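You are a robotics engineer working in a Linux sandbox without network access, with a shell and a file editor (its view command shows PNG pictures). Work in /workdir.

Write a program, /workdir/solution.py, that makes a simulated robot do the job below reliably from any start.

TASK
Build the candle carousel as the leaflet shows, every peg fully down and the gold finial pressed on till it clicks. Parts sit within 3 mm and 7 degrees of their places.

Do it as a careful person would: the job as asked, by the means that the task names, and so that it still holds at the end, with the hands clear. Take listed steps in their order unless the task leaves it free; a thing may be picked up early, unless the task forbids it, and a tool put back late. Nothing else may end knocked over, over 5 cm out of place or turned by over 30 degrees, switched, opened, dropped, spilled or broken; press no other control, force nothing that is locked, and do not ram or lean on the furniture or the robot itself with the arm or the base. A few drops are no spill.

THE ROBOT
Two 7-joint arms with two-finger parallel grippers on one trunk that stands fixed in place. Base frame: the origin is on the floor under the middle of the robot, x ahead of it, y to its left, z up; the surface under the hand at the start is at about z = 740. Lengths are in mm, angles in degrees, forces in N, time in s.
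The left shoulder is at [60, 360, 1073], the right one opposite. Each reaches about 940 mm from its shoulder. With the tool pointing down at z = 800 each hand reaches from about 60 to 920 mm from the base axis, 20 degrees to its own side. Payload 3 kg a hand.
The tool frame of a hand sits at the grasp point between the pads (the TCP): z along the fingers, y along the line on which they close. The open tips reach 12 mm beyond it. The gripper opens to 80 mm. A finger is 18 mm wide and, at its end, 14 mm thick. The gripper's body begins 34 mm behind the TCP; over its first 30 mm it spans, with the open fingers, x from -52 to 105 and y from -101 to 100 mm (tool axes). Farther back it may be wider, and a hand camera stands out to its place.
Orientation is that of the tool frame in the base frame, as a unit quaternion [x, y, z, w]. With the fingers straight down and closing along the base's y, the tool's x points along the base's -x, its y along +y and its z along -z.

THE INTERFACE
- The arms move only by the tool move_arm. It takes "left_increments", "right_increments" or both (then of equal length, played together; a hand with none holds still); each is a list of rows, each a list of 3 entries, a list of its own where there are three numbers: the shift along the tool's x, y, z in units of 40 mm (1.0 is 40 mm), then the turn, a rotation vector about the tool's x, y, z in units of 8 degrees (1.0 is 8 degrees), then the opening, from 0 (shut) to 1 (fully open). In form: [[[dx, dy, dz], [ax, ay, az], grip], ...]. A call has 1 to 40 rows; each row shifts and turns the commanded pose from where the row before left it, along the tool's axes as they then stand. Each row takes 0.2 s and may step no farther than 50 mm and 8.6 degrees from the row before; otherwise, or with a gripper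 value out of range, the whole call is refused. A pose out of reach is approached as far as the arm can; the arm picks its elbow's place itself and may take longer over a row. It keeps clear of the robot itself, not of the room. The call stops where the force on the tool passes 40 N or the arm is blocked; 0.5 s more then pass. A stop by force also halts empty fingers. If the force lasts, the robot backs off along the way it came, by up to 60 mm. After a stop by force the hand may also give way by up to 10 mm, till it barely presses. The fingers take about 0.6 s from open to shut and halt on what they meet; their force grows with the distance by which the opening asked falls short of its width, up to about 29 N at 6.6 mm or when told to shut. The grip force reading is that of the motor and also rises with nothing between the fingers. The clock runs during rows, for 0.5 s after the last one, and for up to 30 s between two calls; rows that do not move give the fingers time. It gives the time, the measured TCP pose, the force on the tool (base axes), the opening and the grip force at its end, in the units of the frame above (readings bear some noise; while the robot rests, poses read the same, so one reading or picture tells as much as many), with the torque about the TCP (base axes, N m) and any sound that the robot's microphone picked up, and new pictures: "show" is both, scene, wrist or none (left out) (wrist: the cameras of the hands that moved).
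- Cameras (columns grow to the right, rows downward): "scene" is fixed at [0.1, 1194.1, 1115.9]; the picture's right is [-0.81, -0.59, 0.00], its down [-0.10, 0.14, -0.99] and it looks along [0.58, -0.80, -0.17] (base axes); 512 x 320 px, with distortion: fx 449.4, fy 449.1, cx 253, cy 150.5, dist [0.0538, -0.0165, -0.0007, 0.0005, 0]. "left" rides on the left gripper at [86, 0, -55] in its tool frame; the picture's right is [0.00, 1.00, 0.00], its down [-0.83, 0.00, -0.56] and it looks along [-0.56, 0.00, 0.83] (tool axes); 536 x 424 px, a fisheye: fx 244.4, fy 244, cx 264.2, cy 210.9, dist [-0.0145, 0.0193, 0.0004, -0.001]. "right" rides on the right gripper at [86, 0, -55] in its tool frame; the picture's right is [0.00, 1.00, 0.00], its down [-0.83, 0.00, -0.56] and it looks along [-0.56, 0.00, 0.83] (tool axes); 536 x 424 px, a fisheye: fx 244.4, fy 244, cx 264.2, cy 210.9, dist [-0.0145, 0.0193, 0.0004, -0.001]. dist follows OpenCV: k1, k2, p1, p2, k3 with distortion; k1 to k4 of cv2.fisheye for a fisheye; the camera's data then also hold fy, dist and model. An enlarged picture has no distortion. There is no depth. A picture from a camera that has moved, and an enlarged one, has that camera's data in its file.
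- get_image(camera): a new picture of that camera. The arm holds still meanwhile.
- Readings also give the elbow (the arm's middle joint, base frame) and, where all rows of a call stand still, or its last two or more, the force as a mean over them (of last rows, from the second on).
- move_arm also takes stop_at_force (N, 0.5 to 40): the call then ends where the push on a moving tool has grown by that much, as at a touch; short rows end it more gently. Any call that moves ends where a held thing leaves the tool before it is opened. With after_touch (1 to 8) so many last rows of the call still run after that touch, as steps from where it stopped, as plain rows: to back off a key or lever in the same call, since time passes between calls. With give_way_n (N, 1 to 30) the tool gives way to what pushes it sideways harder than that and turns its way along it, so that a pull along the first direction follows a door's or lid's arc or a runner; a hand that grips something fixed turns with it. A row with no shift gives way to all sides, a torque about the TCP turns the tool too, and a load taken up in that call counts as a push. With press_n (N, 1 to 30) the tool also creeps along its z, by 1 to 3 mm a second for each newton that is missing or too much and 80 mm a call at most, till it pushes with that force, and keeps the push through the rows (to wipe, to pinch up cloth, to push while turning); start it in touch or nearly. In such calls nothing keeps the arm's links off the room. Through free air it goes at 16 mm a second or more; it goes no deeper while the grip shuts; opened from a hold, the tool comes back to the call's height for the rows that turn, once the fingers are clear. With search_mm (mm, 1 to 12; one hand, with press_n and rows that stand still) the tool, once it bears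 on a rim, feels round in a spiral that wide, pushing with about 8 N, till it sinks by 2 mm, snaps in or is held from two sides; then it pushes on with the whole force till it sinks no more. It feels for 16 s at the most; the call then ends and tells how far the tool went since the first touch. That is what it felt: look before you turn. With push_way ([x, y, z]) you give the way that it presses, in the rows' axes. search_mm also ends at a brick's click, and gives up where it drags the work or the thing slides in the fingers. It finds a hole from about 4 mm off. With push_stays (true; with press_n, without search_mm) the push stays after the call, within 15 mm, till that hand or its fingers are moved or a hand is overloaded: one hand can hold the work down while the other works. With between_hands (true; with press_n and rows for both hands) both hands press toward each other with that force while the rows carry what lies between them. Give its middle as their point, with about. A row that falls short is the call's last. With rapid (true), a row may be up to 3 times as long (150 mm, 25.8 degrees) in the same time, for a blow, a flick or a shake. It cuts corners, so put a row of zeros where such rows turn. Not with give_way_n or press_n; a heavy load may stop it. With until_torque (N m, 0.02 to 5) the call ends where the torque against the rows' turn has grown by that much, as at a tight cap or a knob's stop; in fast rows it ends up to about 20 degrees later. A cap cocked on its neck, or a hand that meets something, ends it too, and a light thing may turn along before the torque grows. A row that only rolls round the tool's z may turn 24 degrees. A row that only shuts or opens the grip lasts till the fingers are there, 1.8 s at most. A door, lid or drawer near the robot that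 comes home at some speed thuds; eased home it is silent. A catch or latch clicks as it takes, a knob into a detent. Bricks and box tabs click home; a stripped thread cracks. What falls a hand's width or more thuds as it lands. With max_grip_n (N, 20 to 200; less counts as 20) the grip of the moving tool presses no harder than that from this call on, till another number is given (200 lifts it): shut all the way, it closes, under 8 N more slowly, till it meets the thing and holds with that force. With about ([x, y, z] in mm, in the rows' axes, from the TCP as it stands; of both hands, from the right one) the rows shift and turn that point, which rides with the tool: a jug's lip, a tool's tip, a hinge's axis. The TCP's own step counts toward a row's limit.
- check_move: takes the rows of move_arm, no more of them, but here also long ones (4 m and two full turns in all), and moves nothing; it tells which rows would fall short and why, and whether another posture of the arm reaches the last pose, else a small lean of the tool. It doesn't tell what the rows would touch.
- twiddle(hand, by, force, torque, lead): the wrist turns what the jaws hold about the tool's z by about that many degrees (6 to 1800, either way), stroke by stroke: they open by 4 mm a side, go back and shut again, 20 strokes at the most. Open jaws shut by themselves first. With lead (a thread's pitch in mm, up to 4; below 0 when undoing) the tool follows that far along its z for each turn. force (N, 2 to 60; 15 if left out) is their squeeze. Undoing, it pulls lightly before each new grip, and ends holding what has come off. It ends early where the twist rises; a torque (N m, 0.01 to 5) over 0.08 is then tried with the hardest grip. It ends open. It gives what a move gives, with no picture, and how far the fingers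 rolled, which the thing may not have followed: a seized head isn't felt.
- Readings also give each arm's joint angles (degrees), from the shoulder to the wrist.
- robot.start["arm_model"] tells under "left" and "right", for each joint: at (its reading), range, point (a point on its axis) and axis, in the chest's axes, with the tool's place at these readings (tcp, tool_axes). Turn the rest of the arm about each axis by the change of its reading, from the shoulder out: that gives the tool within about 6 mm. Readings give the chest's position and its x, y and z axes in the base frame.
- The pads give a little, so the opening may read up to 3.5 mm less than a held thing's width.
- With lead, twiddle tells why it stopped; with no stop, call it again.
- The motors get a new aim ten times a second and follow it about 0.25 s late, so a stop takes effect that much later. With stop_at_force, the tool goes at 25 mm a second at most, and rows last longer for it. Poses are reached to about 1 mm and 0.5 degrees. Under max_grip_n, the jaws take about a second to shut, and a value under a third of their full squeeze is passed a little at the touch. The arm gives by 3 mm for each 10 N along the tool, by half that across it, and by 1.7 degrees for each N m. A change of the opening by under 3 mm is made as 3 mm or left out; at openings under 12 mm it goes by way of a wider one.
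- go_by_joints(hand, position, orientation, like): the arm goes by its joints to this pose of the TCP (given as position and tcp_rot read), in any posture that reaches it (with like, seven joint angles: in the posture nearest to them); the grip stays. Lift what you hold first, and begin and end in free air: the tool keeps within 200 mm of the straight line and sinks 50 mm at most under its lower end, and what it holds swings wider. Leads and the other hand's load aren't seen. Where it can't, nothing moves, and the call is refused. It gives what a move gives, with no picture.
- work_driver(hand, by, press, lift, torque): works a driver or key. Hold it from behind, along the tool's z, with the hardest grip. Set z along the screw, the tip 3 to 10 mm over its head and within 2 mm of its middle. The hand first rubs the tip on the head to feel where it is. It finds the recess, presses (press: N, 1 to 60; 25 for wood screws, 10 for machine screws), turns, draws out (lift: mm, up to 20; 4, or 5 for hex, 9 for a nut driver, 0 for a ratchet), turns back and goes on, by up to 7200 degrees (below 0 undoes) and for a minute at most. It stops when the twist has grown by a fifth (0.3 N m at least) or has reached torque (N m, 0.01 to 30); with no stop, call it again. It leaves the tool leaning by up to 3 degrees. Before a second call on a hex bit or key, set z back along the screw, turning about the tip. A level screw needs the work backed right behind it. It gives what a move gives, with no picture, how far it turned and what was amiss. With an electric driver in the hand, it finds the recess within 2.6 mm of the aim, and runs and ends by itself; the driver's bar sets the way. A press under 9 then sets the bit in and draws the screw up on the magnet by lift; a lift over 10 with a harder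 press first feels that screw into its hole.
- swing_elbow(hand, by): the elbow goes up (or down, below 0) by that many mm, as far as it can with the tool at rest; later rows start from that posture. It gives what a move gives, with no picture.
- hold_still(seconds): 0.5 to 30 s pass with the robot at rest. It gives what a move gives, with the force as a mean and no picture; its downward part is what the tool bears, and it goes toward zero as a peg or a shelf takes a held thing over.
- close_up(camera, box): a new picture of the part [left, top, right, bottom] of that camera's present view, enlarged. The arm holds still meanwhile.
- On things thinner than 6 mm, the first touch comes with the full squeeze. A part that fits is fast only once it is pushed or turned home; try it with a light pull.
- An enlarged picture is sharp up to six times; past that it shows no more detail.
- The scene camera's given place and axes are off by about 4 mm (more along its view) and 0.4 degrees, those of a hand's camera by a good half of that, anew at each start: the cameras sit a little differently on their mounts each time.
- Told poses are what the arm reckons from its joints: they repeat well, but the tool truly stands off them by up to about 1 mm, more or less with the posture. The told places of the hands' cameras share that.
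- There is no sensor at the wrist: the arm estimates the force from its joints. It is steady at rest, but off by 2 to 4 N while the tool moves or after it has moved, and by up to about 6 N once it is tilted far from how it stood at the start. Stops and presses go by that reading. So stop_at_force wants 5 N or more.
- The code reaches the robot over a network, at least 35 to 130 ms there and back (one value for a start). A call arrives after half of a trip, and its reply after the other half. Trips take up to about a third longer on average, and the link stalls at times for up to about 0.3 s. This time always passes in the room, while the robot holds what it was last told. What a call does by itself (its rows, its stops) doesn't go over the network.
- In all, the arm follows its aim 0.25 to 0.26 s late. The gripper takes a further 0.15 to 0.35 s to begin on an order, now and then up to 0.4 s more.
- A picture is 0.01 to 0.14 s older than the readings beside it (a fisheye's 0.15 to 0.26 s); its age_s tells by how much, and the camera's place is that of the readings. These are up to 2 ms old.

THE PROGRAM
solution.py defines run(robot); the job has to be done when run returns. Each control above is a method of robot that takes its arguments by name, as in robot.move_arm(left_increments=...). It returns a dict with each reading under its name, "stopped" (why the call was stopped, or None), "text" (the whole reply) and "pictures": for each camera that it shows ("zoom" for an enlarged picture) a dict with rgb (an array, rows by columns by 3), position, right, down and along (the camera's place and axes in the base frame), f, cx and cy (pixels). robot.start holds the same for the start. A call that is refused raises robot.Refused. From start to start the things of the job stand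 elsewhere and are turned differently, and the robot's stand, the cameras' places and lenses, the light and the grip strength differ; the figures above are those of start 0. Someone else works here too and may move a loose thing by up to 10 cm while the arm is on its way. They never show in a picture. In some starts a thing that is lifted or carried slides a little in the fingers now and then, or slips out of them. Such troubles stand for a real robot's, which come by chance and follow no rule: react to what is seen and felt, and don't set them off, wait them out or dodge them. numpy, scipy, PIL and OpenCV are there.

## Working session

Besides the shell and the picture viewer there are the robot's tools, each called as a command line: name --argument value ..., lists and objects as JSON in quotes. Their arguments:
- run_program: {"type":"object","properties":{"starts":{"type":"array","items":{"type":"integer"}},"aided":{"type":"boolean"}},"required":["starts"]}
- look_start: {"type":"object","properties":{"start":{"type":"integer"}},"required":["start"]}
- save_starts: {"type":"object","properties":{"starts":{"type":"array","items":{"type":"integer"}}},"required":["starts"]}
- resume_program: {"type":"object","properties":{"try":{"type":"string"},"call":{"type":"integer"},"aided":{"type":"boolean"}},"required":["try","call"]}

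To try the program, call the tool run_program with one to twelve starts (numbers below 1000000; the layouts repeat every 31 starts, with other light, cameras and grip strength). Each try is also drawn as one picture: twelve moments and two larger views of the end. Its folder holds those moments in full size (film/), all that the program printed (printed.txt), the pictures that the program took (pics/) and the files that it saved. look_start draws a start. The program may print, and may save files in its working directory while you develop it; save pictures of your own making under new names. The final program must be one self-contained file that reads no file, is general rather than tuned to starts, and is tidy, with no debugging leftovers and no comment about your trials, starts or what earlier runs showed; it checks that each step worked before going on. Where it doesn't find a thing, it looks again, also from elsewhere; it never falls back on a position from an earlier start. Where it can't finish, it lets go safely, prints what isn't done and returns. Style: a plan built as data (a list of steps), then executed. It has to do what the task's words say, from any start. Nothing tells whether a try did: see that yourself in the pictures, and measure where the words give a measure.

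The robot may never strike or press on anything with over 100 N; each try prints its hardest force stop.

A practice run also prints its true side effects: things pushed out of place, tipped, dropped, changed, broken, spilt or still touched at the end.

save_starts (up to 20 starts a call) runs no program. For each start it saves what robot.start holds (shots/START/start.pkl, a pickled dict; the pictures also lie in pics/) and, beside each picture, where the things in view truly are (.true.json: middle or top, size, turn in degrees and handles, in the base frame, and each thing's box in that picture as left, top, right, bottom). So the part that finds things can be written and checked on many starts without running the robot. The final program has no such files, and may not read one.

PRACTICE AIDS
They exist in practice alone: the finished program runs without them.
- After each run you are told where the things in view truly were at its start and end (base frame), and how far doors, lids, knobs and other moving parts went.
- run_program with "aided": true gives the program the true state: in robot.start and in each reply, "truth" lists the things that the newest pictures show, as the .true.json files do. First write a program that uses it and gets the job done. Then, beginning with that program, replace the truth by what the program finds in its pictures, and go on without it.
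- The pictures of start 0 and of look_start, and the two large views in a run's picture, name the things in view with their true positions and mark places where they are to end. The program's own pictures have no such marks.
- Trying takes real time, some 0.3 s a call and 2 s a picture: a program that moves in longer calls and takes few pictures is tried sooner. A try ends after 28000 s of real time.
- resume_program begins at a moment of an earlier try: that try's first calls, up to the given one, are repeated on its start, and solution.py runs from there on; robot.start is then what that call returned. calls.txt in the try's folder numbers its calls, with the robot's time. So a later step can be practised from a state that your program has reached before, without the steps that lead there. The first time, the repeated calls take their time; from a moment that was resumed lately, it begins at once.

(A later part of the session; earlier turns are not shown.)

```bash
cd /workdir; ls; wc -l src/*; cat src/a_geometry* src/b_shapes* src/c_parts*
```

```text
dev
pics
runs
shots
solution.py
src
start0
view
   111 src/a_geometry.py
   164 src/b_shapes.py
    78 src/c_parts.py
   232 src/d_vision.py
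    42 src/e_hand.py
   214 src/f_arm.py
    68 src/g_kinds.py
   245 src/h_scene.py
   111 src/i_grips.py
   284 src/j_plan.py
   144 src/k_work.py
   456 src/l_build.py
  2149 total
"""Builds the candle carousel: finds each part with the hand cameras, plans a grasp, sets it in and checks it."""
from copy import copy
from dataclasses import dataclass
from functools import cache, cached_property
from itertools import product as combinations

import cv2
import numpy as np
from numpy.linalg import inv, norm
from scipy.optimize import linear_sum_assignment
from scipy.spatial import ConvexHull, cKDTree
from scipy.spatial.transform import Rotation

# ---------------------------------------------------------------- geometry (stacks of 4 x 4 poses; mm, degrees)

UP = np.array([0.0, 0.0, 1.0])


def pose(rot=np.eye(3), at=(0, 0, 0)):
    T = np.zeros(np.broadcast_shapes(np.shape(rot)[:-2], np.shape(at)[:-1]) + (4, 4))
    T[..., :3, :3], T[..., :3, 3], T[..., 3, 3] = rot, at, 1
    return T


def shift(x=0.0, y=0.0, z=0.0):
    return pose(at=np.stack(np.broadcast_arrays(x, y, z), -1))


def spin(vector, about=(0, 0, 0)):
    """The turn by a rotation vector about a point."""
    vector, about = np.radians(vector), np.asarray(about, float)
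    R = Rotation.from_rotvec(vector.reshape(-1, 3)).as_matrix().reshape(vector.shape + (3,))
    return pose(R, about - (R @ about[..., None])[..., 0])


def turn(axis, degrees):
    return spin(np.multiply.outer(degrees, np.eye(3)['xyz'.index(axis)]))


def raised(T, height):
    return shift(z=height) @ T


def product(*stacks):
    """Every way of chaining one pose from each stack."""
    T = np.eye(4)[None]
    for stack in stacks:
        T = (T[:, None] @ np.reshape(stack, (1, -1, 4, 4))).reshape(-1, 4, 4)
    return T


def carry(T, points):
    points = np.asarray(points, float)
    return points @ np.swapaxes(T[..., :3, :3], -1, -2) + (T[..., :3, 3] if points.ndim == 1 else T[..., None, :3, 3])


def unit(v):
    return v / np.maximum(norm(v, axis=-1, keepdims=True), 1e-9)


def angle(a, b):
    return np.degrees(np.arccos(np.clip(np.sum(unit(a) * unit(b), -1), -1, 1)))


def rotation_of(T):
    vectors = Rotation.from_matrix(T[..., :3, :3].reshape(-1, 3, 3)).as_rotvec()
    return np.degrees(vectors).reshape(T.shape[:-2] + (3,))


def swing(a, b):
    """The smallest rotation vector that takes direction a to direction b."""
    return unit(np.cross(a, b)) * angle(a, b)[..., None]


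def apart(A, B):
    """The distance and the angle between poses."""
    between = inv(A) @ B
    return norm(between[..., :3, 3], axis=-1), norm(rotation_of(between), axis=-1)


def heading(T):
    return np.degrees(np.arctan2(T[..., 1, 0], T[..., 0, 0]))


def wrap(degrees, period=360):
    return (degrees + period / 2) % period - period / 2


def ring(radius, count, start=0.0):
    a = np.radians(start) + np.arange(count) * 2 * np.pi / count
    return radius * np.stack([np.cos(a), np.sin(a)], 1)


def round_about(count, start=0.0):
    return turn('z', start + np.arange(count) * 360 / count)


def corners(x, y, z):
    return np.array([(a, b, c) for a in x for b in y for c in z], float)


def round_of(points, radius):
    """The corners of a cube round each point."""
    return (np.reshape(points, (-1, 1, 3)) + corners(*[(-radius, radius)] * 3)).reshape(-1, 3)


def prism(outline, z0, z1):
    return np.array([(x, y, z) for z in (z0, z1) for x, y in outline], float)


SAME, DOWN = pose(), turn('y', 180)


# ---------------------------------------------------------------- models of the parts

WOOD, RED, GREEN, GOLD, WHITE, BLACK, STEEL, BLUE = range(8)
FACES = 18
NOTHING = np.zeros((0, FACES, 4))


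def planes_of(points):
    """The faces of a convex solid as FACES rows of [normal, offset], negative inside."""
    planes = ConvexHull(points).equations
    planes = planes[np.unique(planes.round(4) + 0.0, axis=0, return_index=True)[1]]
    return planes[np.arange(FACES) % len(planes)]


def place_planes(T, solids):
    return solids @ inv(T)


def depths(solids, points):
    """For each solid, about how far each point is outside it; negative inside."""
    return (solids[..., :3] @ points.T + solids[..., 3:]).max(1)


def hidden(points, eye, solids):
    """Which of the points some solid hides from the eye."""
    if not len(points) or not len(solids):
        return np.zeros(len(points), bool)
    at_eye = (solids[..., :3] @ eye + solids[..., 3] + 0.12).astype(np.float32)[..., None]
    rate = solids[..., :3].astype(np.float32) @ (points - eye).T.astype(np.float32)
    rate[np.abs(rate) < 1e-6] = 1e-6
    t = -at_eye / rate
    enter = np.where(rate < 0, t, 0).max(1)
    leave = np.where(rate > 0, t, 1).min(1)
    return (enter < leave).any(0)


class Shape:
    """A thing as convex solids, with points along its edges, its round sides and over its skin."""

    def __init__(self, step=1.5):
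        self.step = step
        self.solids = NOTHING
        self.edges = np.zeros((0, 13))    # point, tangent, two face normals, shows from any side
        self.sides = np.zeros((0, 5))     # axis x and y, height, radius, slope
        self.skin = np.zeros((0, 7))      # point, normal, ink

    def add(self, name, *columns):
        count = len(columns[0])
        columns = [np.broadcast_to(c, (count, np.shape(c)[-1] if np.ndim(c) else 1)) for c in columns]
        setattr(self, name, np.vstack([getattr(self, name), np.hstack(columns)]))

    def spaced(self, length, step):
        count = max(1, round(length / step))
        return ((np.arange(count) + 0.5) / count)[:, None]

    def circle(self, at, r, z, n1, n2, shows):
        way = ring(1, max(14, round(2 * np.pi * r / self.step)))
        zero = np.zeros((len(way), 1))
        normals = [np.hstack([way * n[0], zero + n[1]]) for n in (n1, n2)]
        self.add('edges', np.hstack([at + way * r, zero + z]), np.hstack([way[:, ::-1] * (-1, 1), zero]),
                 *normals, shows)

    def lathe(self, profile, at=(0, 0)):
        """A turned body from rows of (radius, height, ink of the stretch above), bottom first."""
        rows = [(0, *profile[0][1:])] + list(profile) + [(0, *profile[-1][1:])]
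        last = None
        for (r0, z0, ink), (r1, z1, _) in zip(rows, rows[1:]):
            n = unit(np.array([z1 - z0, r0 - r1], float))
            if last:
                self.circle(at, r0, z0, last[0], n, float(last[1] != ink or last[0] @ n < 0.6))
            last = n, ink
            for t in self.spaced(np.hypot(r1 - r0, z1 - z0), 2 * self.step)[:, 0]:
                r, z = r0 + t * (r1 - r0), z0 + t * (z1 - z0)
                way = ring(1, max(6, round(np.pi * r / self.step)))
                zero = np.zeros((len(way), 1))
                self.add('skin', np.hstack([at + way * r, zero + z]), np.hstack([way * n[0], zero + n[1]]), ink)
            if z1 > z0:
                t = self.spaced(z1 - z0, self.step)
                self.add('sides', t * 0 + at, z0 + t * (z1 - z0), r0 + t * (r1 - r0), (r0 - r1) / (z1 - z0))
                points = np.vstack([prism(at + ring(r, 16), z, z)[:16] for r, z in ((r0, z0), (r1, z1))])
                self.solids = np.concatenate([self.solids, [planes_of(points)]])
        return self

    def bore(self, at, r, z, up=1):
        """The mouth of a round hole in a face."""
        self.circle(at, r, z, (0, up), (0, up), 1.0)
        self.skin = self.skin[norm(self.skin[:, :3] - (*at, z), axis=1) > r + 0.5]
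        return self

    def wire(self, a, b):
        a, b = np.array(a, float), np.array(b, float)
        self.add('edges', a + self.spaced(norm(b - a), self.step) * (b - a), unit(b - a), -UP, (1, 0, 0), 1.0)

    def slot(self, outline):
        """The mouth of a many-sided hole in a top face."""
        for a, b in zip(outline, np.roll(outline, 1, 0)):
            self.add('edges', a + self.spaced(norm(b - a), self.step) * (b - a), unit(b - a), UP, UP, 1.0)
        self.skin = self.skin[norm(self.skin[:, :3] - outline.mean(0), axis=1) > 5]

    def block(self, points, ink, flank=None):
        """A convex body; flank is the ink of its upright faces."""
        hull = ConvexHull(points)
        normals = hull.equations[:, :3]
        for i, face in enumerate(hull.simplices):
            for k, j in enumerate(hull.neighbors[i]):
                a, b = points[np.delete(face, k)]
                bend = normals[i] @ normals[j]
                if i < j and bend < 0.9999:
                    t = self.spaced(norm(b - a), self.step)
                    self.add('edges', a + t * (b - a), unit(b - a), normals[i], normals[j], float(bend < 0.6))
        planes = planes_of(points)
        for plane in np.unique(planes, axis=0):
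            n, on = plane[:3], points[np.abs(points @ plane[:3] + plane[3]) < 1e-3]
            u = unit(on[norm(on - on[0], axis=1).argsort()[1]] - on[0])
            axes = np.array([u, np.cross(n, u)])
            flat = (on - on[0]) @ axes.T
            a, b = [lo + self.spaced(hi - lo, 2 * self.step) * (hi - lo) for lo, hi in zip(flat.min(0), flat.max(0))]
            grid = on[0] + (a[:, None] * axes[0] + b[None] * axes[1]).reshape(-1, 3)
            grid = grid[(grid @ planes[:, :3].T + planes[:, 3]).max(1) < 1e-3]
            self.add('skin', grid, n, ink if flank is None or abs(n[2]) > 0.5 else flank)
        self.solids = np.concatenate([self.solids, [planes]])
        return self

    def box(self, x, y, half_x, half_y, z0, z1, ink):
        return self.block(corners((x - half_x, x + half_x), (y - half_y, y + half_y), (z0, z1)), ink)

    def include(self, other, T):
        """Adds another shape, upright at T."""
        R, edges, skin = T[:3, :3].T, other.edges, other.skin
        self.add('edges', carry(T, edges[:, :3]), *[edges[:, k:k + 3] @ R for k in (3, 6, 9)], edges[:, 12:])
        self.add('skin', carry(T, skin[:, :3]), skin[:, 3:6] @ R, skin[:, 6:])
        self.add('sides', carry(T, other.sides[:, :3]), other.sides[:, 3:])
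        self.solids = np.concatenate([self.solids, place_planes(T, other.solids)])

    @cached_property
    def middle(self):
        return self.skin[:, :3].mean(0)

    def inside(self, points):
        return (depths(self.solids, points) < -0.01).any(0)

    def joined(self):
        """Drops the edges and the skin that lie in the joints between blocks."""
        point, step = self.edges[:, :3], 0.2 * (self.edges[:, 6:9] - self.edges[:, 9:12])
        self.edges = self.edges[~(self.inside(point + step) | self.inside(point - step))]
        self.skin = self.skin[~self.inside(self.skin[:, :3] + 0.2 * self.skin[:, 3:6])]
        return self

    def outline(self, eye):
        """Points and tangents of the edges that show from the eye (own axes)."""
        e = self.edges
        sight = unit(eye - e[:, :3])
        a, b = np.sum(sight * e[:, 6:9], 1), np.sum(sight * e[:, 9:12], 1)
        rows = [e[((a * b < 0) | (e[:, 12] > 0)) & (np.maximum(a, b) > 0.05), :6]]
        x, y, z, r, slope = self.sides.T
        reach = (r - slope * (eye[2] - z)) / np.maximum(np.hypot(eye[0] - x, eye[1] - y), 1e-6)
        for side in (-1, 1):
            a = np.arctan2(eye[1] - y, eye[0] - x) + side * np.arccos(np.clip(reach, -1, 1))
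            c, s = np.cos(a), np.sin(a)
            row = np.stack([x + r * c, y + r * s, z, -slope * c, -slope * s, z * 0 + 1], 1)
            rows.append(row[np.abs(reach) < 0.95])
        return np.vstack(rows)


def plinth_shape():
    shape = Shape(2).lathe([(94.3, 0, RED), (94.3, 3, RED), (92, 6, RED), (92, 20, WOOD)]).bore((0, 0), 3.1, 20)
    for hole, cup in zip(ring(68, 3), ring(74, 3, 60)):
        shape.bore(hole, 4.1, 20).lathe([(10.5, 20, GOLD), (10.5, 33, GOLD)], cup).bore(cup, 6.55, 33)
    return shape


def turntable_shape():
    shape = Shape(1.5).lathe([(2, 0, STEEL), (3, 2, STEEL), (3, 12, GOLD), (8, 12, GOLD), (8, 14, GREEN),
                              (46, 14, GREEN), (46, 25, GREEN), (6, 25, WOOD), (6, 80.5, WOOD), (3, 85.5, STEEL),
                              (3, 138, STEEL), (1.8, 140, STEEL)])
    for hole in ring(30, 3, 60):
        shape.bore(hole, 3.1, 25).bore(hole, 3.1, 14, -1)
    return shape


def snowman_shape():
    return Shape(1).lathe([(2, 0, WOOD), (3, 2, WOOD), (3, 10, WHITE), (8, 10, WHITE), (11.4, 15, WHITE),
                           (11.4, 25.2, WHITE), (7.9, 31.7, RED), (9.4, 31.7, RED), (9.4, 35.1, RED),
                           (7.8, 35.1, WHITE), (8.7, 39, WHITE), (8.5, 45, WHITE), (6.6, 48.4, BLACK),
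                           (9.7, 48.4, BLACK), (9.7, 50.3, BLACK), (6, 50.3, BLACK), (5.2, 60, BLACK)])


def pillar_shape():
    return Shape(1.2).lathe([(2.2, 0, WOOD), (4, 3, WOOD), (4, 12, RED), (8.4, 12, RED), (8.4, 24, RED), (5.8, 28, RED),
                             (8.4, 41.5, RED), (8.4, 62.5, RED), (5.8, 76, RED), (8.4, 80, RED), (8.4, 92, RED),
                             (4, 92, WOOD), (4, 101, WOOD), (2.2, 104, WOOD)])


def candle_shape():
    return Shape(1).lathe([(5.1, 0, WHITE), (6.3, 2, WHITE), (6.3, 52.7, WHITE), (2.3, 58.2, WHITE)])


def canopy_shape():
    shape = Shape(1.5)
    arm = np.vstack([ring(12.5, 16, -90)[:9] + (68, 0), [(7.217, 12.5), (-0.01, 0), (7.217, -12.5)]])
    for T in round_about(3):
        shape.block(carry(T, prism(arm, 0, 8)), WOOD, RED)
    shape.joined()
    for hole, r in [((0, 0), 3.55)] + [(hole, 4.45) for hole in ring(68, 3)]:
        shape.bore(hole, r, 8).bore(hole, r, 0, -1)
    return shape


def hub_shape():
    shape = Shape(1).lathe([(28, 0, RED), (28, 24, RED), (3, 24, WOOD), (3, 31, WOOD), (2, 33, WOOD)])
    for T in round_about(6):
        shape.slot(carry(T, [(13.9, -2.6, 24), (24.1, -2.6, 24), (24.1, 2.6, 24), (13.9, 2.6, 24)]))
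    return shape.bore((0, 0), 3.1, 0, -1)


def finial_shape():
    return Shape(1).lathe([(7.7, 0, GOLD), (7.7, 10.6, GOLD), (4.7, 14.9, GOLD), (10, 20.7, GOLD), (9.9, 29.7, GOLD),
                           (0.4, 42.2, GOLD)]).bore((0, 0), 3, 0, -1)


def vane_shape():
    blade = [(x, side * y) for x, y in ((33, 5.8), (98.5, 18.5), (105, 10.1)) for side in (1, -1)]
    shape = Shape(1.2).box(17.75, 0, 22.75, 4.45, 0, 10, WOOD).box(0, 0, 5, 2.45, -12, 0.01, WOOD)
    return shape.block(carry(shift(z=4.7) @ turn('x', 30), prism(blade, -1.1, 1.1)), WOOD).joined()


def left_tray_shape():
    shape = Shape(2).box(0, 0, 149.7, 129.7, 0, 8, WOOD).box(-60, 90, 68, 13, 8, 21, WOOD)
    return shape.box(-105, -35, 13, 68, 8, 19.5, WOOD).box(85, 66, 23, 23, 8, 21, WOOD)


def right_tray_shape():
    shape = Shape(2).box(0, 0, 149.7, 129.7, 0, 8, WOOD).box(-65, -60, 63, 13, 8, 22, WOOD)
    for x in range(-125, 126, 50):
        shape.box(x, 110, 9, 10.5, 8, 22, WOOD).box(x, 73, 4, 2.3, 8, 21, WOOD)
    return shape


def leaflet_shape():
    return Shape(2).block(carry(shift(z=4.5) @ turn('y', 28.5), corners((0, 4), (-210, 210), (0, 298))), WHITE)
```

```bash
cd /workdir; cat src/d_vision* src/e_hand*
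```

```text
# ---------------------------------------------------------------- pictures

MOUNT = shift(85.6, 0, -54.7) @ turn('y', -34.15) @ turn('z', 90)
OPPONENT = np.array([[1 / 3, 1 / 3, 1 / 3], [1.5, -1.5, 0], [0, -1.5, 1.5]], np.float32)


WAYS = 8
# For each ink the range of log brightness over its surroundings, of log red / green and of log blue / green.
INKS = {WOOD: ((-2, 2), (0.02, 0.36), (-0.45, -0.14)), RED: ((-3, 2), (0.42, 3), (-0.35, 0.3)),
        GREEN: ((-3, 2), (-3, -0.15), (-0.6, -0.12)), GOLD: ((-3, 2), (0.08, 0.7), (-3, -0.55)),
        WHITE: ((-0.2, 3), (-0.03, 0.15), (-0.12, 0.06)), BLACK: ((-4, 0), (-0.05, 0.1), (-0.06, 0.11)),
        STEEL: ((-3, 3), (-0.15, 0.2), (-0.2, 0.15)), BLUE: ((-1, 1), (-0.26, -0.1), (0.1, 0.24))}


def sample(image, uv):
    uv = np.ascontiguousarray(uv, np.float32)
    flat = uv.reshape(-1, uv.shape[-2], 2)
    out = cv2.remap(image, flat, None, cv2.INTER_LINEAR, borderMode=cv2.BORDER_REPLICATE)
    return out.reshape(uv.shape[:-1] + image.shape[2:])


def camera_pose(picture):
    axes = np.column_stack([picture['right'], picture['down'], picture['along']])
    return pose(Rotation.from_matrix(axes).as_matrix(), picture['position'])


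class View:
    """A picture with its camera's pose and the solids of the hand that took it."""

    def __init__(self, picture, T, hand=NOTHING, tool=None):
        self.picture, self.T, self.hand, self.tool = picture, T, hand, tool
        self.eye, self.f = T[:3, 3], picture['f']
        self.size = np.array(picture['rgb'].shape[1::-1])
        self.rgb = picture['rgb'].astype(np.float32)
        self.blurred = {}

    def within(self, frame):
        """The same view, told in the axes of another frame."""
        view = copy(self)
        view.T, view.hand = inv(frame) @ self.T, place_planes(inv(frame), self.hand)
        view.eye = view.T[:3, 3]
        return view

    def project(self, points):
        p = (np.asarray(points, float) - self.eye) @ self.T[:3, :3]
        pic = self.picture
        if pic.get('model') == 'fisheye':
            r = np.hypot(p[..., 0], p[..., 1]) + 1e-9
            t = np.arctan2(r, p[..., 2])
            scale = t * (1 + sum(k * t ** (2 * i + 2) for i, k in enumerate(pic['dist']))) / r
        else:
            scale = 1 / np.maximum(p[..., 2], 1e-3)
        return p[..., :2] * scale[..., None] * (pic['f'], pic.get('fy', pic['f'])) + (pic['cx'], pic['cy'])

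    def holds(self, uv, margin=3):
        return ((uv > margin) & (uv < self.size - 1 - margin)).all(-1)

    def scale(self, point):
        """Pixels to the millimetre at a point."""
        return self.f / max((point - self.eye) @ self.T[:3, 2], 0.5 * norm(point - self.eye))

    def level(self, blur):
        blur = round(2 * np.log2(max(blur, 0.7))) / 2
        if blur not in self.blurred:
            self.blurred[blur] = cv2.GaussianBlur(cv2.transform(self.rgb, OPPONENT), (0, 0), 2 ** blur)
        return self.blurred[blur]

    @cached_property
    def colour(self):
        r, g, b = cv2.split(np.log(cv2.GaussianBlur(self.rgb, (0, 0), 1) + 10))
        light = (r + g + b) / 3
        return light - cv2.blur(light, (161, 161)), r - g, b - g

    @cached_property
    def paint(self):
        """For each ink, how well each pixel matches it."""
        def match(ranges):
            off = [(c - np.clip(c, *r)) / s for c, r, s in zip(self.colour, ranges, (0.25, 0.05, 0.05))]
            return np.exp(-0.5 * sum(o * o for o in off))
        return np.stack([match(INKS[ink]) for ink in sorted(INKS)])

    @cached_property
    def gaps(self):
        """For each direction, how far each pixel is from an edge that runs that way."""
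        image = self.level(1)
        slopes = np.stack([cv2.Sobel(image, -1, *d) * np.float32([1, 0.5, 0.5]) for d in ((1, 0), (0, 1))])
        grain = cv2.medianBlur(np.uint8(np.minimum(5 * norm(slopes, axis=0).max(2), 255)), 41) / 5
        dx, dy = 100 * slopes / np.maximum(0.08 * (image[..., 0] + 20), 2.2 * grain)[..., None]
        edge = cv2.Canny(dx.astype(np.int16), dy.astype(np.int16), 100, 180, L2gradient=True) > 0
        way = np.arctan2(2 * (dx * dy).sum(2), (dx * dx - dy * dy).sum(2)) / (2 * np.pi) * WAYS
        masks = [np.uint8(~edge | (np.abs(wrap(way - k, WAYS)) > 0.9)) for k in range(WAYS)]
        return np.stack([cv2.distanceTransform(mask, cv2.DIST_L2, 3) for mask in masks])

    def look_up(self, maps, layers, points):
        u, v = np.moveaxis(np.clip(self.project(points) + 0.5, 0, self.size - 1).astype(int), -1, 0)
        return maps[layers, v, u]

    def visible(self, points, solids):
        keep = self.holds(self.project(points))
        keep[keep] = ~hidden(points[keep], self.eye, np.concatenate([solids, self.hand]))
        return keep


def mosaic(wide, tiles, centre, half, pitch):
    """A picture straight down from the wide view's place, pieced together from it and its enlarged tiles."""
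    count, f = int(2 * half / pitch), (wide.eye[2] - centre[2]) / pitch
    cx, cy = (wide.eye[:2] - centre[:2]) * (1, -1) / pitch + count / 2
    u, v = np.meshgrid(np.arange(count), np.arange(count))
    points = np.stack([wide.eye[0] + (u - cx) * pitch, wide.eye[1] - (v - cy) * pitch, u * 0 + centre[2]], -1)
    coarse = sample(wide.rgb, wide.project(points))
    rgb, total = coarse * 1e-3, np.full((count, count, 1), 1e-3)
    for tile in tiles:
        uv = tile.project(points)
        weight = np.clip(np.minimum(uv - 2, tile.size - 3 - uv).min(-1, keepdims=True) / 30, 0, 1)
        patch = sample(tile.rgb, uv) * weight
        rgb, total = rgb + patch * (coarse * weight).sum((0, 1)) / (patch.sum((0, 1)) + 1), total + weight
    return View({'rgb': rgb / total, 'f': f, 'cx': cx, 'cy': cy}, pose(at=wide.eye) @ turn('x', 180), wide.hand)


def trace(view, rows, reach):
    """Looks across each model edge for the picture's edge: its place, normal, offset and strength."""
    uv = view.project(rows[:, :3])
    along = unit(view.project(rows[:, :3] + 0.1 * rows[:, 3:6]) - uv)
    across = along[:, ::-1] * (-1, 1)
    step = max(0.7, reach / 5)
    s = np.arange(-12, 13) * step
    grid = uv[:, None] + s[None, :, None] * across[:, None]
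    image = view.level(0.7 * step)
    lines = [sample(image, grid + k * 1.5 * step * along[:, None]) for k in (-1, 0, 1)]
    mean = sum(lines) / 3
    change = norm(mean[:, 2:] - mean[:, :-2], axis=2)
    slant = norm(lines[2] - lines[0], axis=2)[:, 1:-1] / 1.5
    left, mid, right = change[:, :-2], change[:, 1:-1], change[:, 2:]
    clean = np.maximum(mid - slant[:, 1:-1], 0) * (mid >= left) * (mid > right) / (mean[:, 2:-2, 0] + 20)
    strength = clean ** 2 / (clean ** 2 + 0.06 ** 2)
    offset = s[2:-2] + step * 0.5 * (left - right) / np.minimum(left - 2 * mid + right, -1e-6) * (clean > 0)
    best = (strength * np.exp(-0.5 * (offset / reach) ** 2)).argmax(1)
    pick = np.arange(len(uv)), best
    return uv + offset[pick][:, None] * across, across, offset[pick], strength[pick]


def placed(rows, T, count):
    """At most so many of the rows of point, directions and ink, moved by T."""
    rows = rows[np.linspace(0, len(rows) - 1, min(count, len(rows))).astype(int)]
    return np.hstack([carry(T, rows[:, :3]), rows[:, 3:6] @ T[:3, :3].T, rows[:, -1:]])


def edges_in(view, shape, T, solids, count=900):
    """The model's edge points that the view can see."""
    rows = placed(shape.outline(carry(inv(T), view.eye)), T, count)
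    return rows[view.visible(rows[:, :3], np.concatenate([place_planes(T, shape.solids), solids]))]


def rate(shape, poses, views, reach, solids=NOTHING, count=100):
    """How well the pictures bear out each of some poses that lie near the first one, from 0 to 1."""
    T, moves = poses[0], poses @ inv(poses[0])
    edge, paint, edge_count, paint_count = np.zeros(len(poses)), np.zeros(len(poses)), 0, 0
    for view in views:
        rows = edges_in(view, shape, T, solids, count)
        if len(rows) < 3:
            continue
        along = view.project(rows[:, :3] + 0.1 * rows[:, 3:6]) - view.project(rows[:, :3])
        ways = np.round(np.arctan2(along[:, 0], -along[:, 1]) / np.pi * WAYS).astype(int) % WAYS
        gaps = view.look_up(view.gaps, ways, carry(moves, rows[:, :3])) / max(reach * view.scale(rows[0, :3]), 1)
        edge, edge_count = edge + (1 / (1 + gaps * gaps)).sum(1), edge_count + len(rows)
        facing = np.sum(shape.skin[:, 3:6] * unit(carry(inv(T), view.eye) - shape.skin[:, :3]), 1) > 0.3
        rows = placed(shape.skin[facing], T, count // 2)
        rows = rows[view.visible(rows[:, :3], np.concatenate([place_planes(T, shape.solids), solids]))]
        paint = paint + view.look_up(view.paint, rows[:, 6].astype(int), carry(moves, rows[:, :3])).sum(1)
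        paint_count += len(rows)
    return edge / (edge_count + 0.1 * count) * (0.2 + 0.8 * paint / (paint_count + 1))


def polish(shape, T, views, spreads, slack, solids=NOTHING):
    """A random search round T in ever smaller spreads (mm); slack caps its steps (mm, degrees)."""
    random = np.random.default_rng(0)
    for spread in spreads:
        arms = carry(T, shape.skin[::5, :3]) - carry(T, shape.middle)
        inertia, axes = np.linalg.eigh(np.eye(3) * np.sum(arms * arms) - arms.T @ arms)
        steps = random.normal(size=(300, 6)) * spread * (np.arange(300) > 0)[:, None]
        steps[:, 3:] = steps[:, 3:] * np.minimum(np.degrees(np.sqrt(len(arms) / inertia)), 5) @ axes.T
        steps *= np.minimum(1, np.array(slack) / steps.std(0))

        def moved(step):
            return pose(at=step[..., :3]) @ spin(step[..., 3:], carry(T, shape.middle)) @ T
        score = rate(shape, moved(steps), views, 0.6 * spread, solids, 160)
        T = moved(steps[np.argsort(-score)[:5]].mean(0))
    return T


def fit(shape, T, views, reaches, slack, solids=NOTHING, expected=None, middle=None):
    """The pose near T at which the model's edges lie on the pictures' edges.

    slack (mm, degrees) is how far it is likely to be from the expected pose, turning about its middle.
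    """
    start, middle = T if expected is None else expected, shape.middle if middle is None else middle
    prior = np.diag(1 / np.array(slack, float) ** 2)
    for reach in reaches:
        matches = []
        for view in views:
            rows = edges_in(view, shape, T, solids)
            if len(rows) > 5:
                scale = view.scale(carry(T, middle))
                spot, across, _, strength = trace(view, rows, max(reach * scale, 1.0))
                matches.append((view, carry(inv(T), rows[:, :3]), spot, across, strength, max(reach * scale / 2, 0.6)))
        for _ in range(3):
            pivot = carry(T, middle)
            H = prior.copy()
            pull = prior @ np.concatenate([carry(start, middle) - pivot, rotation_of(start @ inv(T))])
            for view, points, spot, across, strength, spread in matches:
                P = carry(T, points)
                uv = view.project(P)
                slope = np.sum((view.project(P + 0.01 * np.eye(3)[:, None]) - uv) * across, 2).T / 0.01
                J = np.hstack([slope, np.radians(np.cross(P - pivot, slope))])
                miss = np.sum((spot - uv) * across, 1)
                weight = strength / (1 + (miss / spread) ** 2) ** 2 / (2 * spread) ** 2
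                H += J.T @ (J * weight[:, None])
                pull += J.T @ (miss * weight)
            step = np.linalg.solve(H, pull)
            T = shift(*step[:3]) @ spin(step[3:], pivot) @ T
    return T


def locate(shape, T, views, solids, slack, wide, middle=None):
    """The score and the pose of a thing that should be within slack of T, but may have shifted by the wide slack."""
    found = []
    for start, leeway, bonus in ((T, slack, 0.05), (polish(shape, T, views, (4, 3, 2, 1.4, 1, 0.7), wide, solids), wide, 0)):
        P = fit(shape, start, views, (1.5, 1, 0.6, 0.4, 0.3), leeway, solids, middle=middle)
        found.append((rate(shape, P[None], views, 0.4, solids, 300)[0], bonus, P))
    return max(found, key=lambda row: row[0] + row[1])[::2]


# ---------------------------------------------------------------- the hand

CAMERA = Shape(4).block(np.vstack([corners((25,), (-14, 14), (-105, -80)), corners((80, 108), (-15, 15), (-80, -45))]), BLACK)


def pads_shape(width):
    """The finger pads, with those edges that the hand's own camera sees sharply."""
    shape = Shape(0.5)
    for side in (-1, 1):
        shape.box(0, side * (width / 2 + 4.5), 8.5, 3.5, -4.3, 9.4, BLACK)
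    shape.edges = shape.edges[:0]
    for ends in (((-9, 1, -4.8), (-9, 8, -4.8)), ((9, 1, 9.95), (9, 8.5, 9.95)),
                 ((9, 9.28, -4.3), (9, 9.28, 9.4)), ((-8.5, 8.24, -4.8), (8, 8.24, -4.8))):
        for side in (-1, 1):
            shape.wire(*[(x, side * (width / 2 + y), z) for x, y, z in ends])
    return shape


@cache
def hand_shape(width):
    """The hand and wrist in the tool frame, with the fingers (the first four solids) that far apart."""
    shape, w = Shape(3), width / 2
    for side in (-1, 1):
        shape.block(corners((-9, 9), (side * w, side * (w + 14.5)), (-7, 12)), BLACK)
        shape.block(np.vstack([corners((-9, 9), (side * (w + 8), side * (w + 15)), (-3,)),
                               corners((-10.5, 10.5), (side * (w + 14), side * (w + 26)), (-20, -35))]), WHITE)
    shape.step = 5
    shape.block(np.vstack([corners((-20, 20), (-101, 101), (-34,)), corners((-28, 28), (-101, 101), (-105,))]), WHITE)
    shape.box(-40, 0, 12, 17, -82, -41, BLACK).box(0, 0, 30, 88, -145, -105, WHITE)
    shape.block(prism(ring(57, 12), -270, -105), WHITE)
    return shape


@cache
def hand_points(width):
    """Points all over the hand and its camera."""
    points = np.vstack([rows[:, :3] for shape in (hand_shape(width), CAMERA) for rows in (shape.edges, shape.skin)])
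    tips = corners((-9, 0, 9), [side * (width / 2 + y) for side in (-1, 1) for y in (0, 7, 14.5)], (12,))
    grain = np.where(points[:, 2:] > -30, 3, np.where(points[:, 2:] > -110, 6, 14))
    return np.vstack([tips, points[np.unique(np.hstack([points // grain, grain]), axis=0, return_index=True)[1]]])
```

```bash
cd /workdir; cat src/f_arm* src/g_kinds*
```

```text
# ---------------------------------------------------------------- the arms

UPPER_ARM, FOREARM, WRIST_OFFSET, HAND_LENGTH = 326.6, 392.8, 88, 207
LONGEST = 714    # the distance from shoulder to wrist that is not to be passed


class Trouble(Exception):
    """A step did not go as it should."""


def across(v, axis):
    return v - axis * np.sum(v * axis, -1, keepdims=True)


class Arm:
    """One arm: its reach, its moves, its fingers and its camera."""

    def __init__(self, robot, side):
        self.robot, self.side, self.reading = robot, side, robot.start
        self.sign = 1 if side == 'left' else -1
        chest = pose(np.transpose(robot.start['chest axes']), robot.start['chest position'])
        self.shoulder = carry(chest, robot.start['arm_model'][side]['point'][0])
        self.home = shift(620, 540 * self.sign, 1140) @ DOWN
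        self.lens, self.mount, self.opening = robot.start['pictures'][side], MOUNT, self.width()
        self.aim = self.told()               # the pose that the arm has last been told to hold
        self.load, self.hold = None, None    # the thing in the fingers, and the grip on it
        self.trying, self.failures = None, []    # the pose that it is working toward, and those that came to nothing
        self.heard, self.offsets = '', []    # the sounds since it took the thing; how the camera's told place was off

    def read(self, name):
        return np.array(self.reading[f'{self.side}_{name}'], float)

    def told(self):
        return pose(Rotation.from_quat(self.read('tcp_rot')).as_matrix(), self.read('position'))

    def width(self):
        return float(self.read('width'))

    # Reach

    def wrist(self, T):
        """With the elbow up: the place of the wrist, and the way from there along the forearm."""
        z = T[..., :3, 2]
        back = T[..., :3, 3] - HAND_LENGTH * z
        forearm = self.shoulder - back
        for _ in range(3):
            inward = self.shoulder - back - WRIST_OFFSET * unit(across(forearm, z))
            span = norm(inward, axis=-1, keepdims=True)
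            rise = np.arccos(np.clip((FOREARM ** 2 + span ** 2 - UPPER_ARM ** 2) / (2 * FOREARM * span), -1, 1)) + 0.2
            forearm = np.cos(rise) * unit(inward) + np.sin(rise) * unit(across(UP, unit(inward)))
        return self.shoulder - inward, forearm

    def posture(self, T):
        """The wrist's distance from the shoulder, its bend, and the winding of the last joint."""
        wrist, forearm = self.wrist(T)
        x, y = np.sum(forearm * T[..., :3, 0], -1), np.sum(forearm * T[..., :3, 1], -1)
        winding = wrap(np.degrees(np.arctan2(y, x)) + 45 * self.sign) - 45 * self.sign
        return norm(wrist - self.shoulder, axis=-1), angle(-forearm, T[..., :3, 2]), winding

    def plain_joints(self, T):
        """The joint angles for a pose with the elbow straight up."""
        (wrist, forearm), (span, bend, winding) = self.wrist(T), self.posture(T)
        out, under = wrist - self.shoulder, unit(across(-UP, forearm))
        cosines = [(UPPER_ARM ** 2 + b ** 2 - c ** 2) / (2 * UPPER_ARM * b) for b, c in ((span, FOREARM), (FOREARM, span))]
        at_shoulder, at_elbow = np.degrees(np.arccos(np.clip(cosines, -1, 1)))
        sweep, roll = np.degrees(np.arctan2([out[1], T[:3, 2] @ np.cross(under, forearm)], [out[0], T[:3, 2] @ under]))
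        return np.array([-self.sign * sweep, angle(out, UP) - at_shoulder - 14.6, 0, 206.7 - at_elbow,
                         -self.sign * roll, bend, self.sign * winding])

    def wound_up(self):
        return np.abs(self.read('joint angles') - self.plain_joints(self.aim))[[0, 2]].max() > 55

    def strain(self, T, lenient=False):
        """How near the poses are to the arm's limits; infinite beyond them."""
        span, bend, winding = self.posture(T)
        nearness = np.stack([(span - LONGEST) / 50 + 1, (400 - span) / 110, (50 - bend) / 35, (bend - 115) / 35,
                             (np.abs(winding + 45 * self.sign) - 100) / 55])
        return np.where(nearness.max(0) < 1 + 0.08 * lenient, 1.5 * np.sum(np.maximum(nearness, 0) ** 2, 0), np.inf)

    def drawn_in(self, T):
        """The poses, drawn toward the shoulder where the arm is too short for them."""
        inward = self.shoulder - self.wrist(T)[0]
        return pose(at=unit(inward) * np.maximum(norm(inward, axis=-1, keepdims=True) - LONGEST - 2, 0)) @ T

    # Moves

    def split(self, T):
        """A pose as position, lean and a yaw that is counted the way the last joint winds."""
        lean, out = swing(-UP, T[:3, 2]), T[:3, 3] - self.shoulder
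        near = np.degrees(np.arctan2(out[1], out[0])) + self.posture(T)[2]
        return np.array([*T[:3, 3], *lean, near + wrap(heading(spin(-lean) @ T @ DOWN) - near)])

    def line(self, start, end, pace=45.0):
        """Poses from start to end, a row's length apart."""
        a, b = self.split(start), self.split(end)
        if apart(start, end)[1] < 20:
            b[6] = a[6] + wrap(b[6] - a[6])
        count = int(np.ceil(max(norm((b - a)[:3]) / pace, norm((b - a)[3:]) / min(pace, 7.5), 1)))
        v = a + (b - a) * np.linspace(0, 1, count + 1)[1:, None]
        return pose(at=v[:, :3]) @ spin(v[:, 3:6]) @ turn('z', v[:, 6]) @ DOWN

    def path(self, stops, pace=45.0):
        return np.concatenate([self.line(a, b, pace) for a, b in zip([self.aim, *stops], stops)])

    def rows(self, path):
        steps = inv(np.concatenate([[self.aim], path[:-1]])) @ path
        grip = float(np.clip(self.opening / 80, 0, 1))
        rows = [[(step[:3, 3] / 40).tolist(), (rotation_of(step) / 8).tolist(), grip] for step in steps]
        return {f'{self.side}_increments': rows}

    def reaches(self, *stops):
        path = self.path(stops)
        reply = self.robot.check_move(**self.rows(path[::-1 - (len(path) - 1) // 40][::-1]))
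        if 'fall short' in reply['text']: LOG.append(('   ' + reply['text'][:260], 0, stops[-1], 'reach'))  #DEV
        return 'fall short' not in reply['text']

    def note(self, reply, T):
        """Takes in the reply to a move to T; tells whether the tool got there."""
        self.reading, self.heard = reply, self.heard + str(reply.get('heard', ''))
        miss = inv(T) @ self.told()
        arrived = not reply['stopped'] and norm(miss[:3, 3]) < 5 and norm(rotation_of(miss)) < 4
        self.aim = T @ pose(at=miss[:3, 3] / 4) @ spin(rotation_of(miss) / 4) if arrived else self.told()
        if self.load and self.width() < max(0.4 * self.hold['width'], self.hold['width'] - 12):
            self.load.state, self.load.T, self.load = 'lost', self.told(), None
            raise Trouble(f'a part slipped out of the {self.side} hand')
        return arrived

    def go(self, *stops, pace=45.0, **options):
        """Moves through the poses; tells whether it got to the last one."""
        path = self.path(stops, pace)
        parts = [path[first:first + 40] for first in range(0, len(path), 40)]
        return all(self.note(self.robot.move_arm(**self.rows(part), **options), part[-1]) for part in parts)

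    def swing_to(self, T):
        """Goes to a pose by the joints, in a plain elbow-up posture; tells whether it got there."""
        try:
            reply = self.robot.go_by_joints(hand=self.side, position=T[:3, 3].tolist(), like=self.plain_joints(T).tolist(),
                                            orientation=Rotation.from_matrix(T[:3, :3]).as_quat().tolist())
        except self.robot.Refused:
            return False
        arrived = self.note(reply, T)
        self.aim = self.told()
        return arrived

    def lift_elbow(self):
        return self.note(self.robot.swing_elbow(hand=self.side, by=200), self.aim)

    def lower(self, level, force, pace=1.5):
        """Goes straight down to a level, or till it bears on something with that force; gives the level it got to."""
        for _ in range(4):
            before = self.told()[2, 3]
            if self.go(raised(self.aim, level - self.aim[2, 3]), pace=pace, stop_at_force=force):
                break
            if before - self.told()[2, 3] < 0.8:
                break
        return self.told()[2, 3]

    def fingers(self, opening):
        self.opening = opening
        self.go(self.aim)

    def points(self):
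        """Points all over the hand and what it holds, in the tool's axes."""
        load = [carry(inv(self.hold['held']), self.load.kind.points[::4])] if self.load else []
        return np.vstack([hand_points(round(self.width())), *load])

    # The camera

    def seen(self, picture):
        tool = camera_pose(picture) @ inv(MOUNT)
        self.offsets.append((self.told() - tool)[:3, 3])
        tool = pose(at=np.median(self.offsets, 0)) @ tool
        return View(picture, tool @ self.mount, place_planes(tool, hand_shape(round(self.width())).solids), tool)

    def view(self):
        return self.seen(self.robot.get_image(camera=self.side)['pictures'][self.side])

    def zoom(self, points):
        """An enlarged picture that takes in the points."""
        wide = View(self.lens, self.told() @ self.mount)
        uv = np.clip(wide.project(points), 0, wide.size)
        middle, half = (uv.min(0) + uv.max(0)) / 2, np.maximum(np.ptp(uv, axis=0) / 2, 30)
        box = np.clip([middle - half, middle + half + 1], 0, wide.size).astype(int).ravel().tolist()
        return self.seen(self.robot.close_up(camera=self.side, box=box)['pictures']['zoom'])

    def view_load(self):
        return self.zoom(carry(self.told() @ inv(self.hold['held']), self.load.kind.points))

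    def station(self, centre, distance):
        """A pose from which the camera looks down on a point, past the fingers."""
        stands = pose(at=centre) @ turn('y', np.arange(15, -45, -5)) @ DOWN
        stands = stands @ shift(*(distance * np.array([0.31, 0, -0.95]) - MOUNT[:3, 3]))
        return self.drawn_in(stands[np.argmin(np.minimum(self.strain(stands), 9) + 0.07 * np.arange(len(stands)))])

    def calibrate(self):
        """Finds how the camera truly sits, from the finger pads in its picture, if they show well."""
        self.fingers(44)
        width = self.width()
        pads, view = pads_shape(width), self.zoom(carry(self.told(), corners((-14, 14), (-38, 38), (-12, 14))))
        view.hand = NOTHING
        T = polish(pads, view.tool, [view], (4, 3, 2, 1, 0.5), (4, 4, 4, 0.01, 0.01, 0.01))
        T = fit(pads, T, [view], (0.6, 0.4, 0.2, 0.15, 0.15), (4, 4, 4, 0.1, 0.1, 0.15))
        self.fingers(80)
        LOG.append(('pads', rate(pads, T[None], [view], 0.25)[0], inv(view.tool) @ T, 'calibrate'))  #DEV
        if rate(pads, T[None], [view], 0.25)[0] > 0.6:
            self.mount = inv(T) @ view.T

    def sheet(self, centre, half):
        """A sharp picture of the square of table round a point."""
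        quarters = [corners((-15 * i, half * i), (-15 * j, half * j), (0,)) for i in (-1, 1) for j in (-1, 1)]
        tiles = quarters if half > 150 else [np.vstack(quarters)]
        return mosaic(self.view(), [self.zoom(centre + tile) for tile in tiles], centre, half, 0.6)


# ---------------------------------------------------------------- the kinds of things

FREE, FLAT = (6, 6, 6, 20, 20, 20), (6, 6, 0.3, 0.2, 0.2, 10)


@dataclass(eq=False)
class Kind:
    """What all things of one sort share."""
    name: str
    shape: Shape
    count: int
    fold: int            # it looks the same after 1 / fold of a turn; 0 for a round thing
    key: tuple           # a point in it and that point's ink, to tell where to search
    rests: np.ndarray    # the ways it comes to rest
    pitch: float = 3.0   # the search's step
    slack: tuple = FREE
    yaws: float = 360    # the range of headings that is searched

    @cached_property
    def points(self):
        return np.vstack([self.shape.skin[:, :3], self.shape.edges[:, :3]])

    @cached_property
    def radius(self):
        return norm(self.points - self.shape.middle, axis=1).max()

    @cached_property
    def resting(self):
        """Its poses on a surface at height 0, with the key point over the origin."""
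        poses = []
        for rest in self.rests:
            points, key = carry(rest, self.points), carry(rest, self.key[:3])
            span = self.yaws if abs(rest[2, 2]) < 0.999 or self.fold == 1 else 360 / self.fold if self.fold else 1
            step = np.degrees(1.7 * self.pitch / norm((points - key)[:, :2], axis=1).max())
            yaws = turn('z', np.arange(-span / 2, span / 2, step))
            poses.append(yaws @ shift(-key[0], -key[1], -points[:, 2].min()) @ rest)
        return np.concatenate(poses)


def tipped(*degrees, axis='y'):
    return turn(axis, np.array(degrees, float))


LEAFLET = Kind('leaflet', leaflet_shape(), 1, 1, (30, 0, 55, WHITE), tipped(0), 12, FLAT, 50)
LEFT_TRAY = Kind('left tray', left_tray_shape(), 1, 1, (-30, 20, 8, WOOD), tipped(0), 12, FLAT)
RIGHT_TRAY = Kind('right tray', right_tray_shape(), 1, 1, (0, -20, 8, WOOD), tipped(0), 12, FLAT)
PLINTH = Kind('plinth', plinth_shape(), 1, 3, (60, 35, 20, WOOD), tipped(0), 6, FLAT)
TURNTABLE = Kind('turntable', turntable_shape(), 1, 3, (0, 0, 25, GREEN), tipped(0, 18, 110), 6)
SNOWMAN = Kind('snowman', snowman_shape(), 3, 0, (0, 0, 22, WHITE), tipped(0, 68, 94))
PILLAR = Kind('pillar', pillar_shape(), 3, 0, (0, 0, 52, RED), tipped(0, 90))
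CANDLE = Kind('candle', candle_shape(), 3, 0, (0, 0, 35, WHITE), tipped(0, 90))
CANOPY = Kind('canopy', canopy_shape(), 1, 3, (0, 0, 8, WOOD), tipped(0), 5)
HUB = Kind('hub', hub_shape(), 1, 6, (0, 0, 12, RED), tipped(0, 14, 90, 162), 4)
FINIAL = Kind('finial', finial_shape(), 1, 0, (0, 0, 24, GOLD), tipped(0, 84))
VANE = Kind('vane', vane_shape(), 6, 1, (50, 0, 5, WOOD),
            tipped(8, -5, 3, 0, -7, -6) @ tipped(-31, -81, 158, 131, 90, -125, axis='x'), 4.5)
TRAYS = LEFT_TRAY, RIGHT_TRAY
FITTINGS = LEAFLET, *TRAYS, PLINTH
PARTS = TURNTABLE, HUB, PILLAR, CANOPY, FINIAL, SNOWMAN, CANDLE, VANE

# Where the trays hold parts, and how well a picture must bear out that one is there.
HOLDERS = {TURNTABLE: (LEFT_TRAY, product(shift(85, 66, 9), round_about(12)[:4]), 0.4),
           PILLAR: (LEFT_TRAY, shift([-115, -60, -5], 90, 9), 0.15),
           CANOPY: (LEFT_TRAY, shift([5], -52, 16), 0.4),
           CANDLE: (RIGHT_TRAY, shift([-115, -65, -15], -60, 8.5), 0.2),
           VANE: (RIGHT_TRAY, shift(np.arange(-125, 126, 50), 110, 23.6) @ turn('z', -90) @ turn('y', 3), 0.38)}
```

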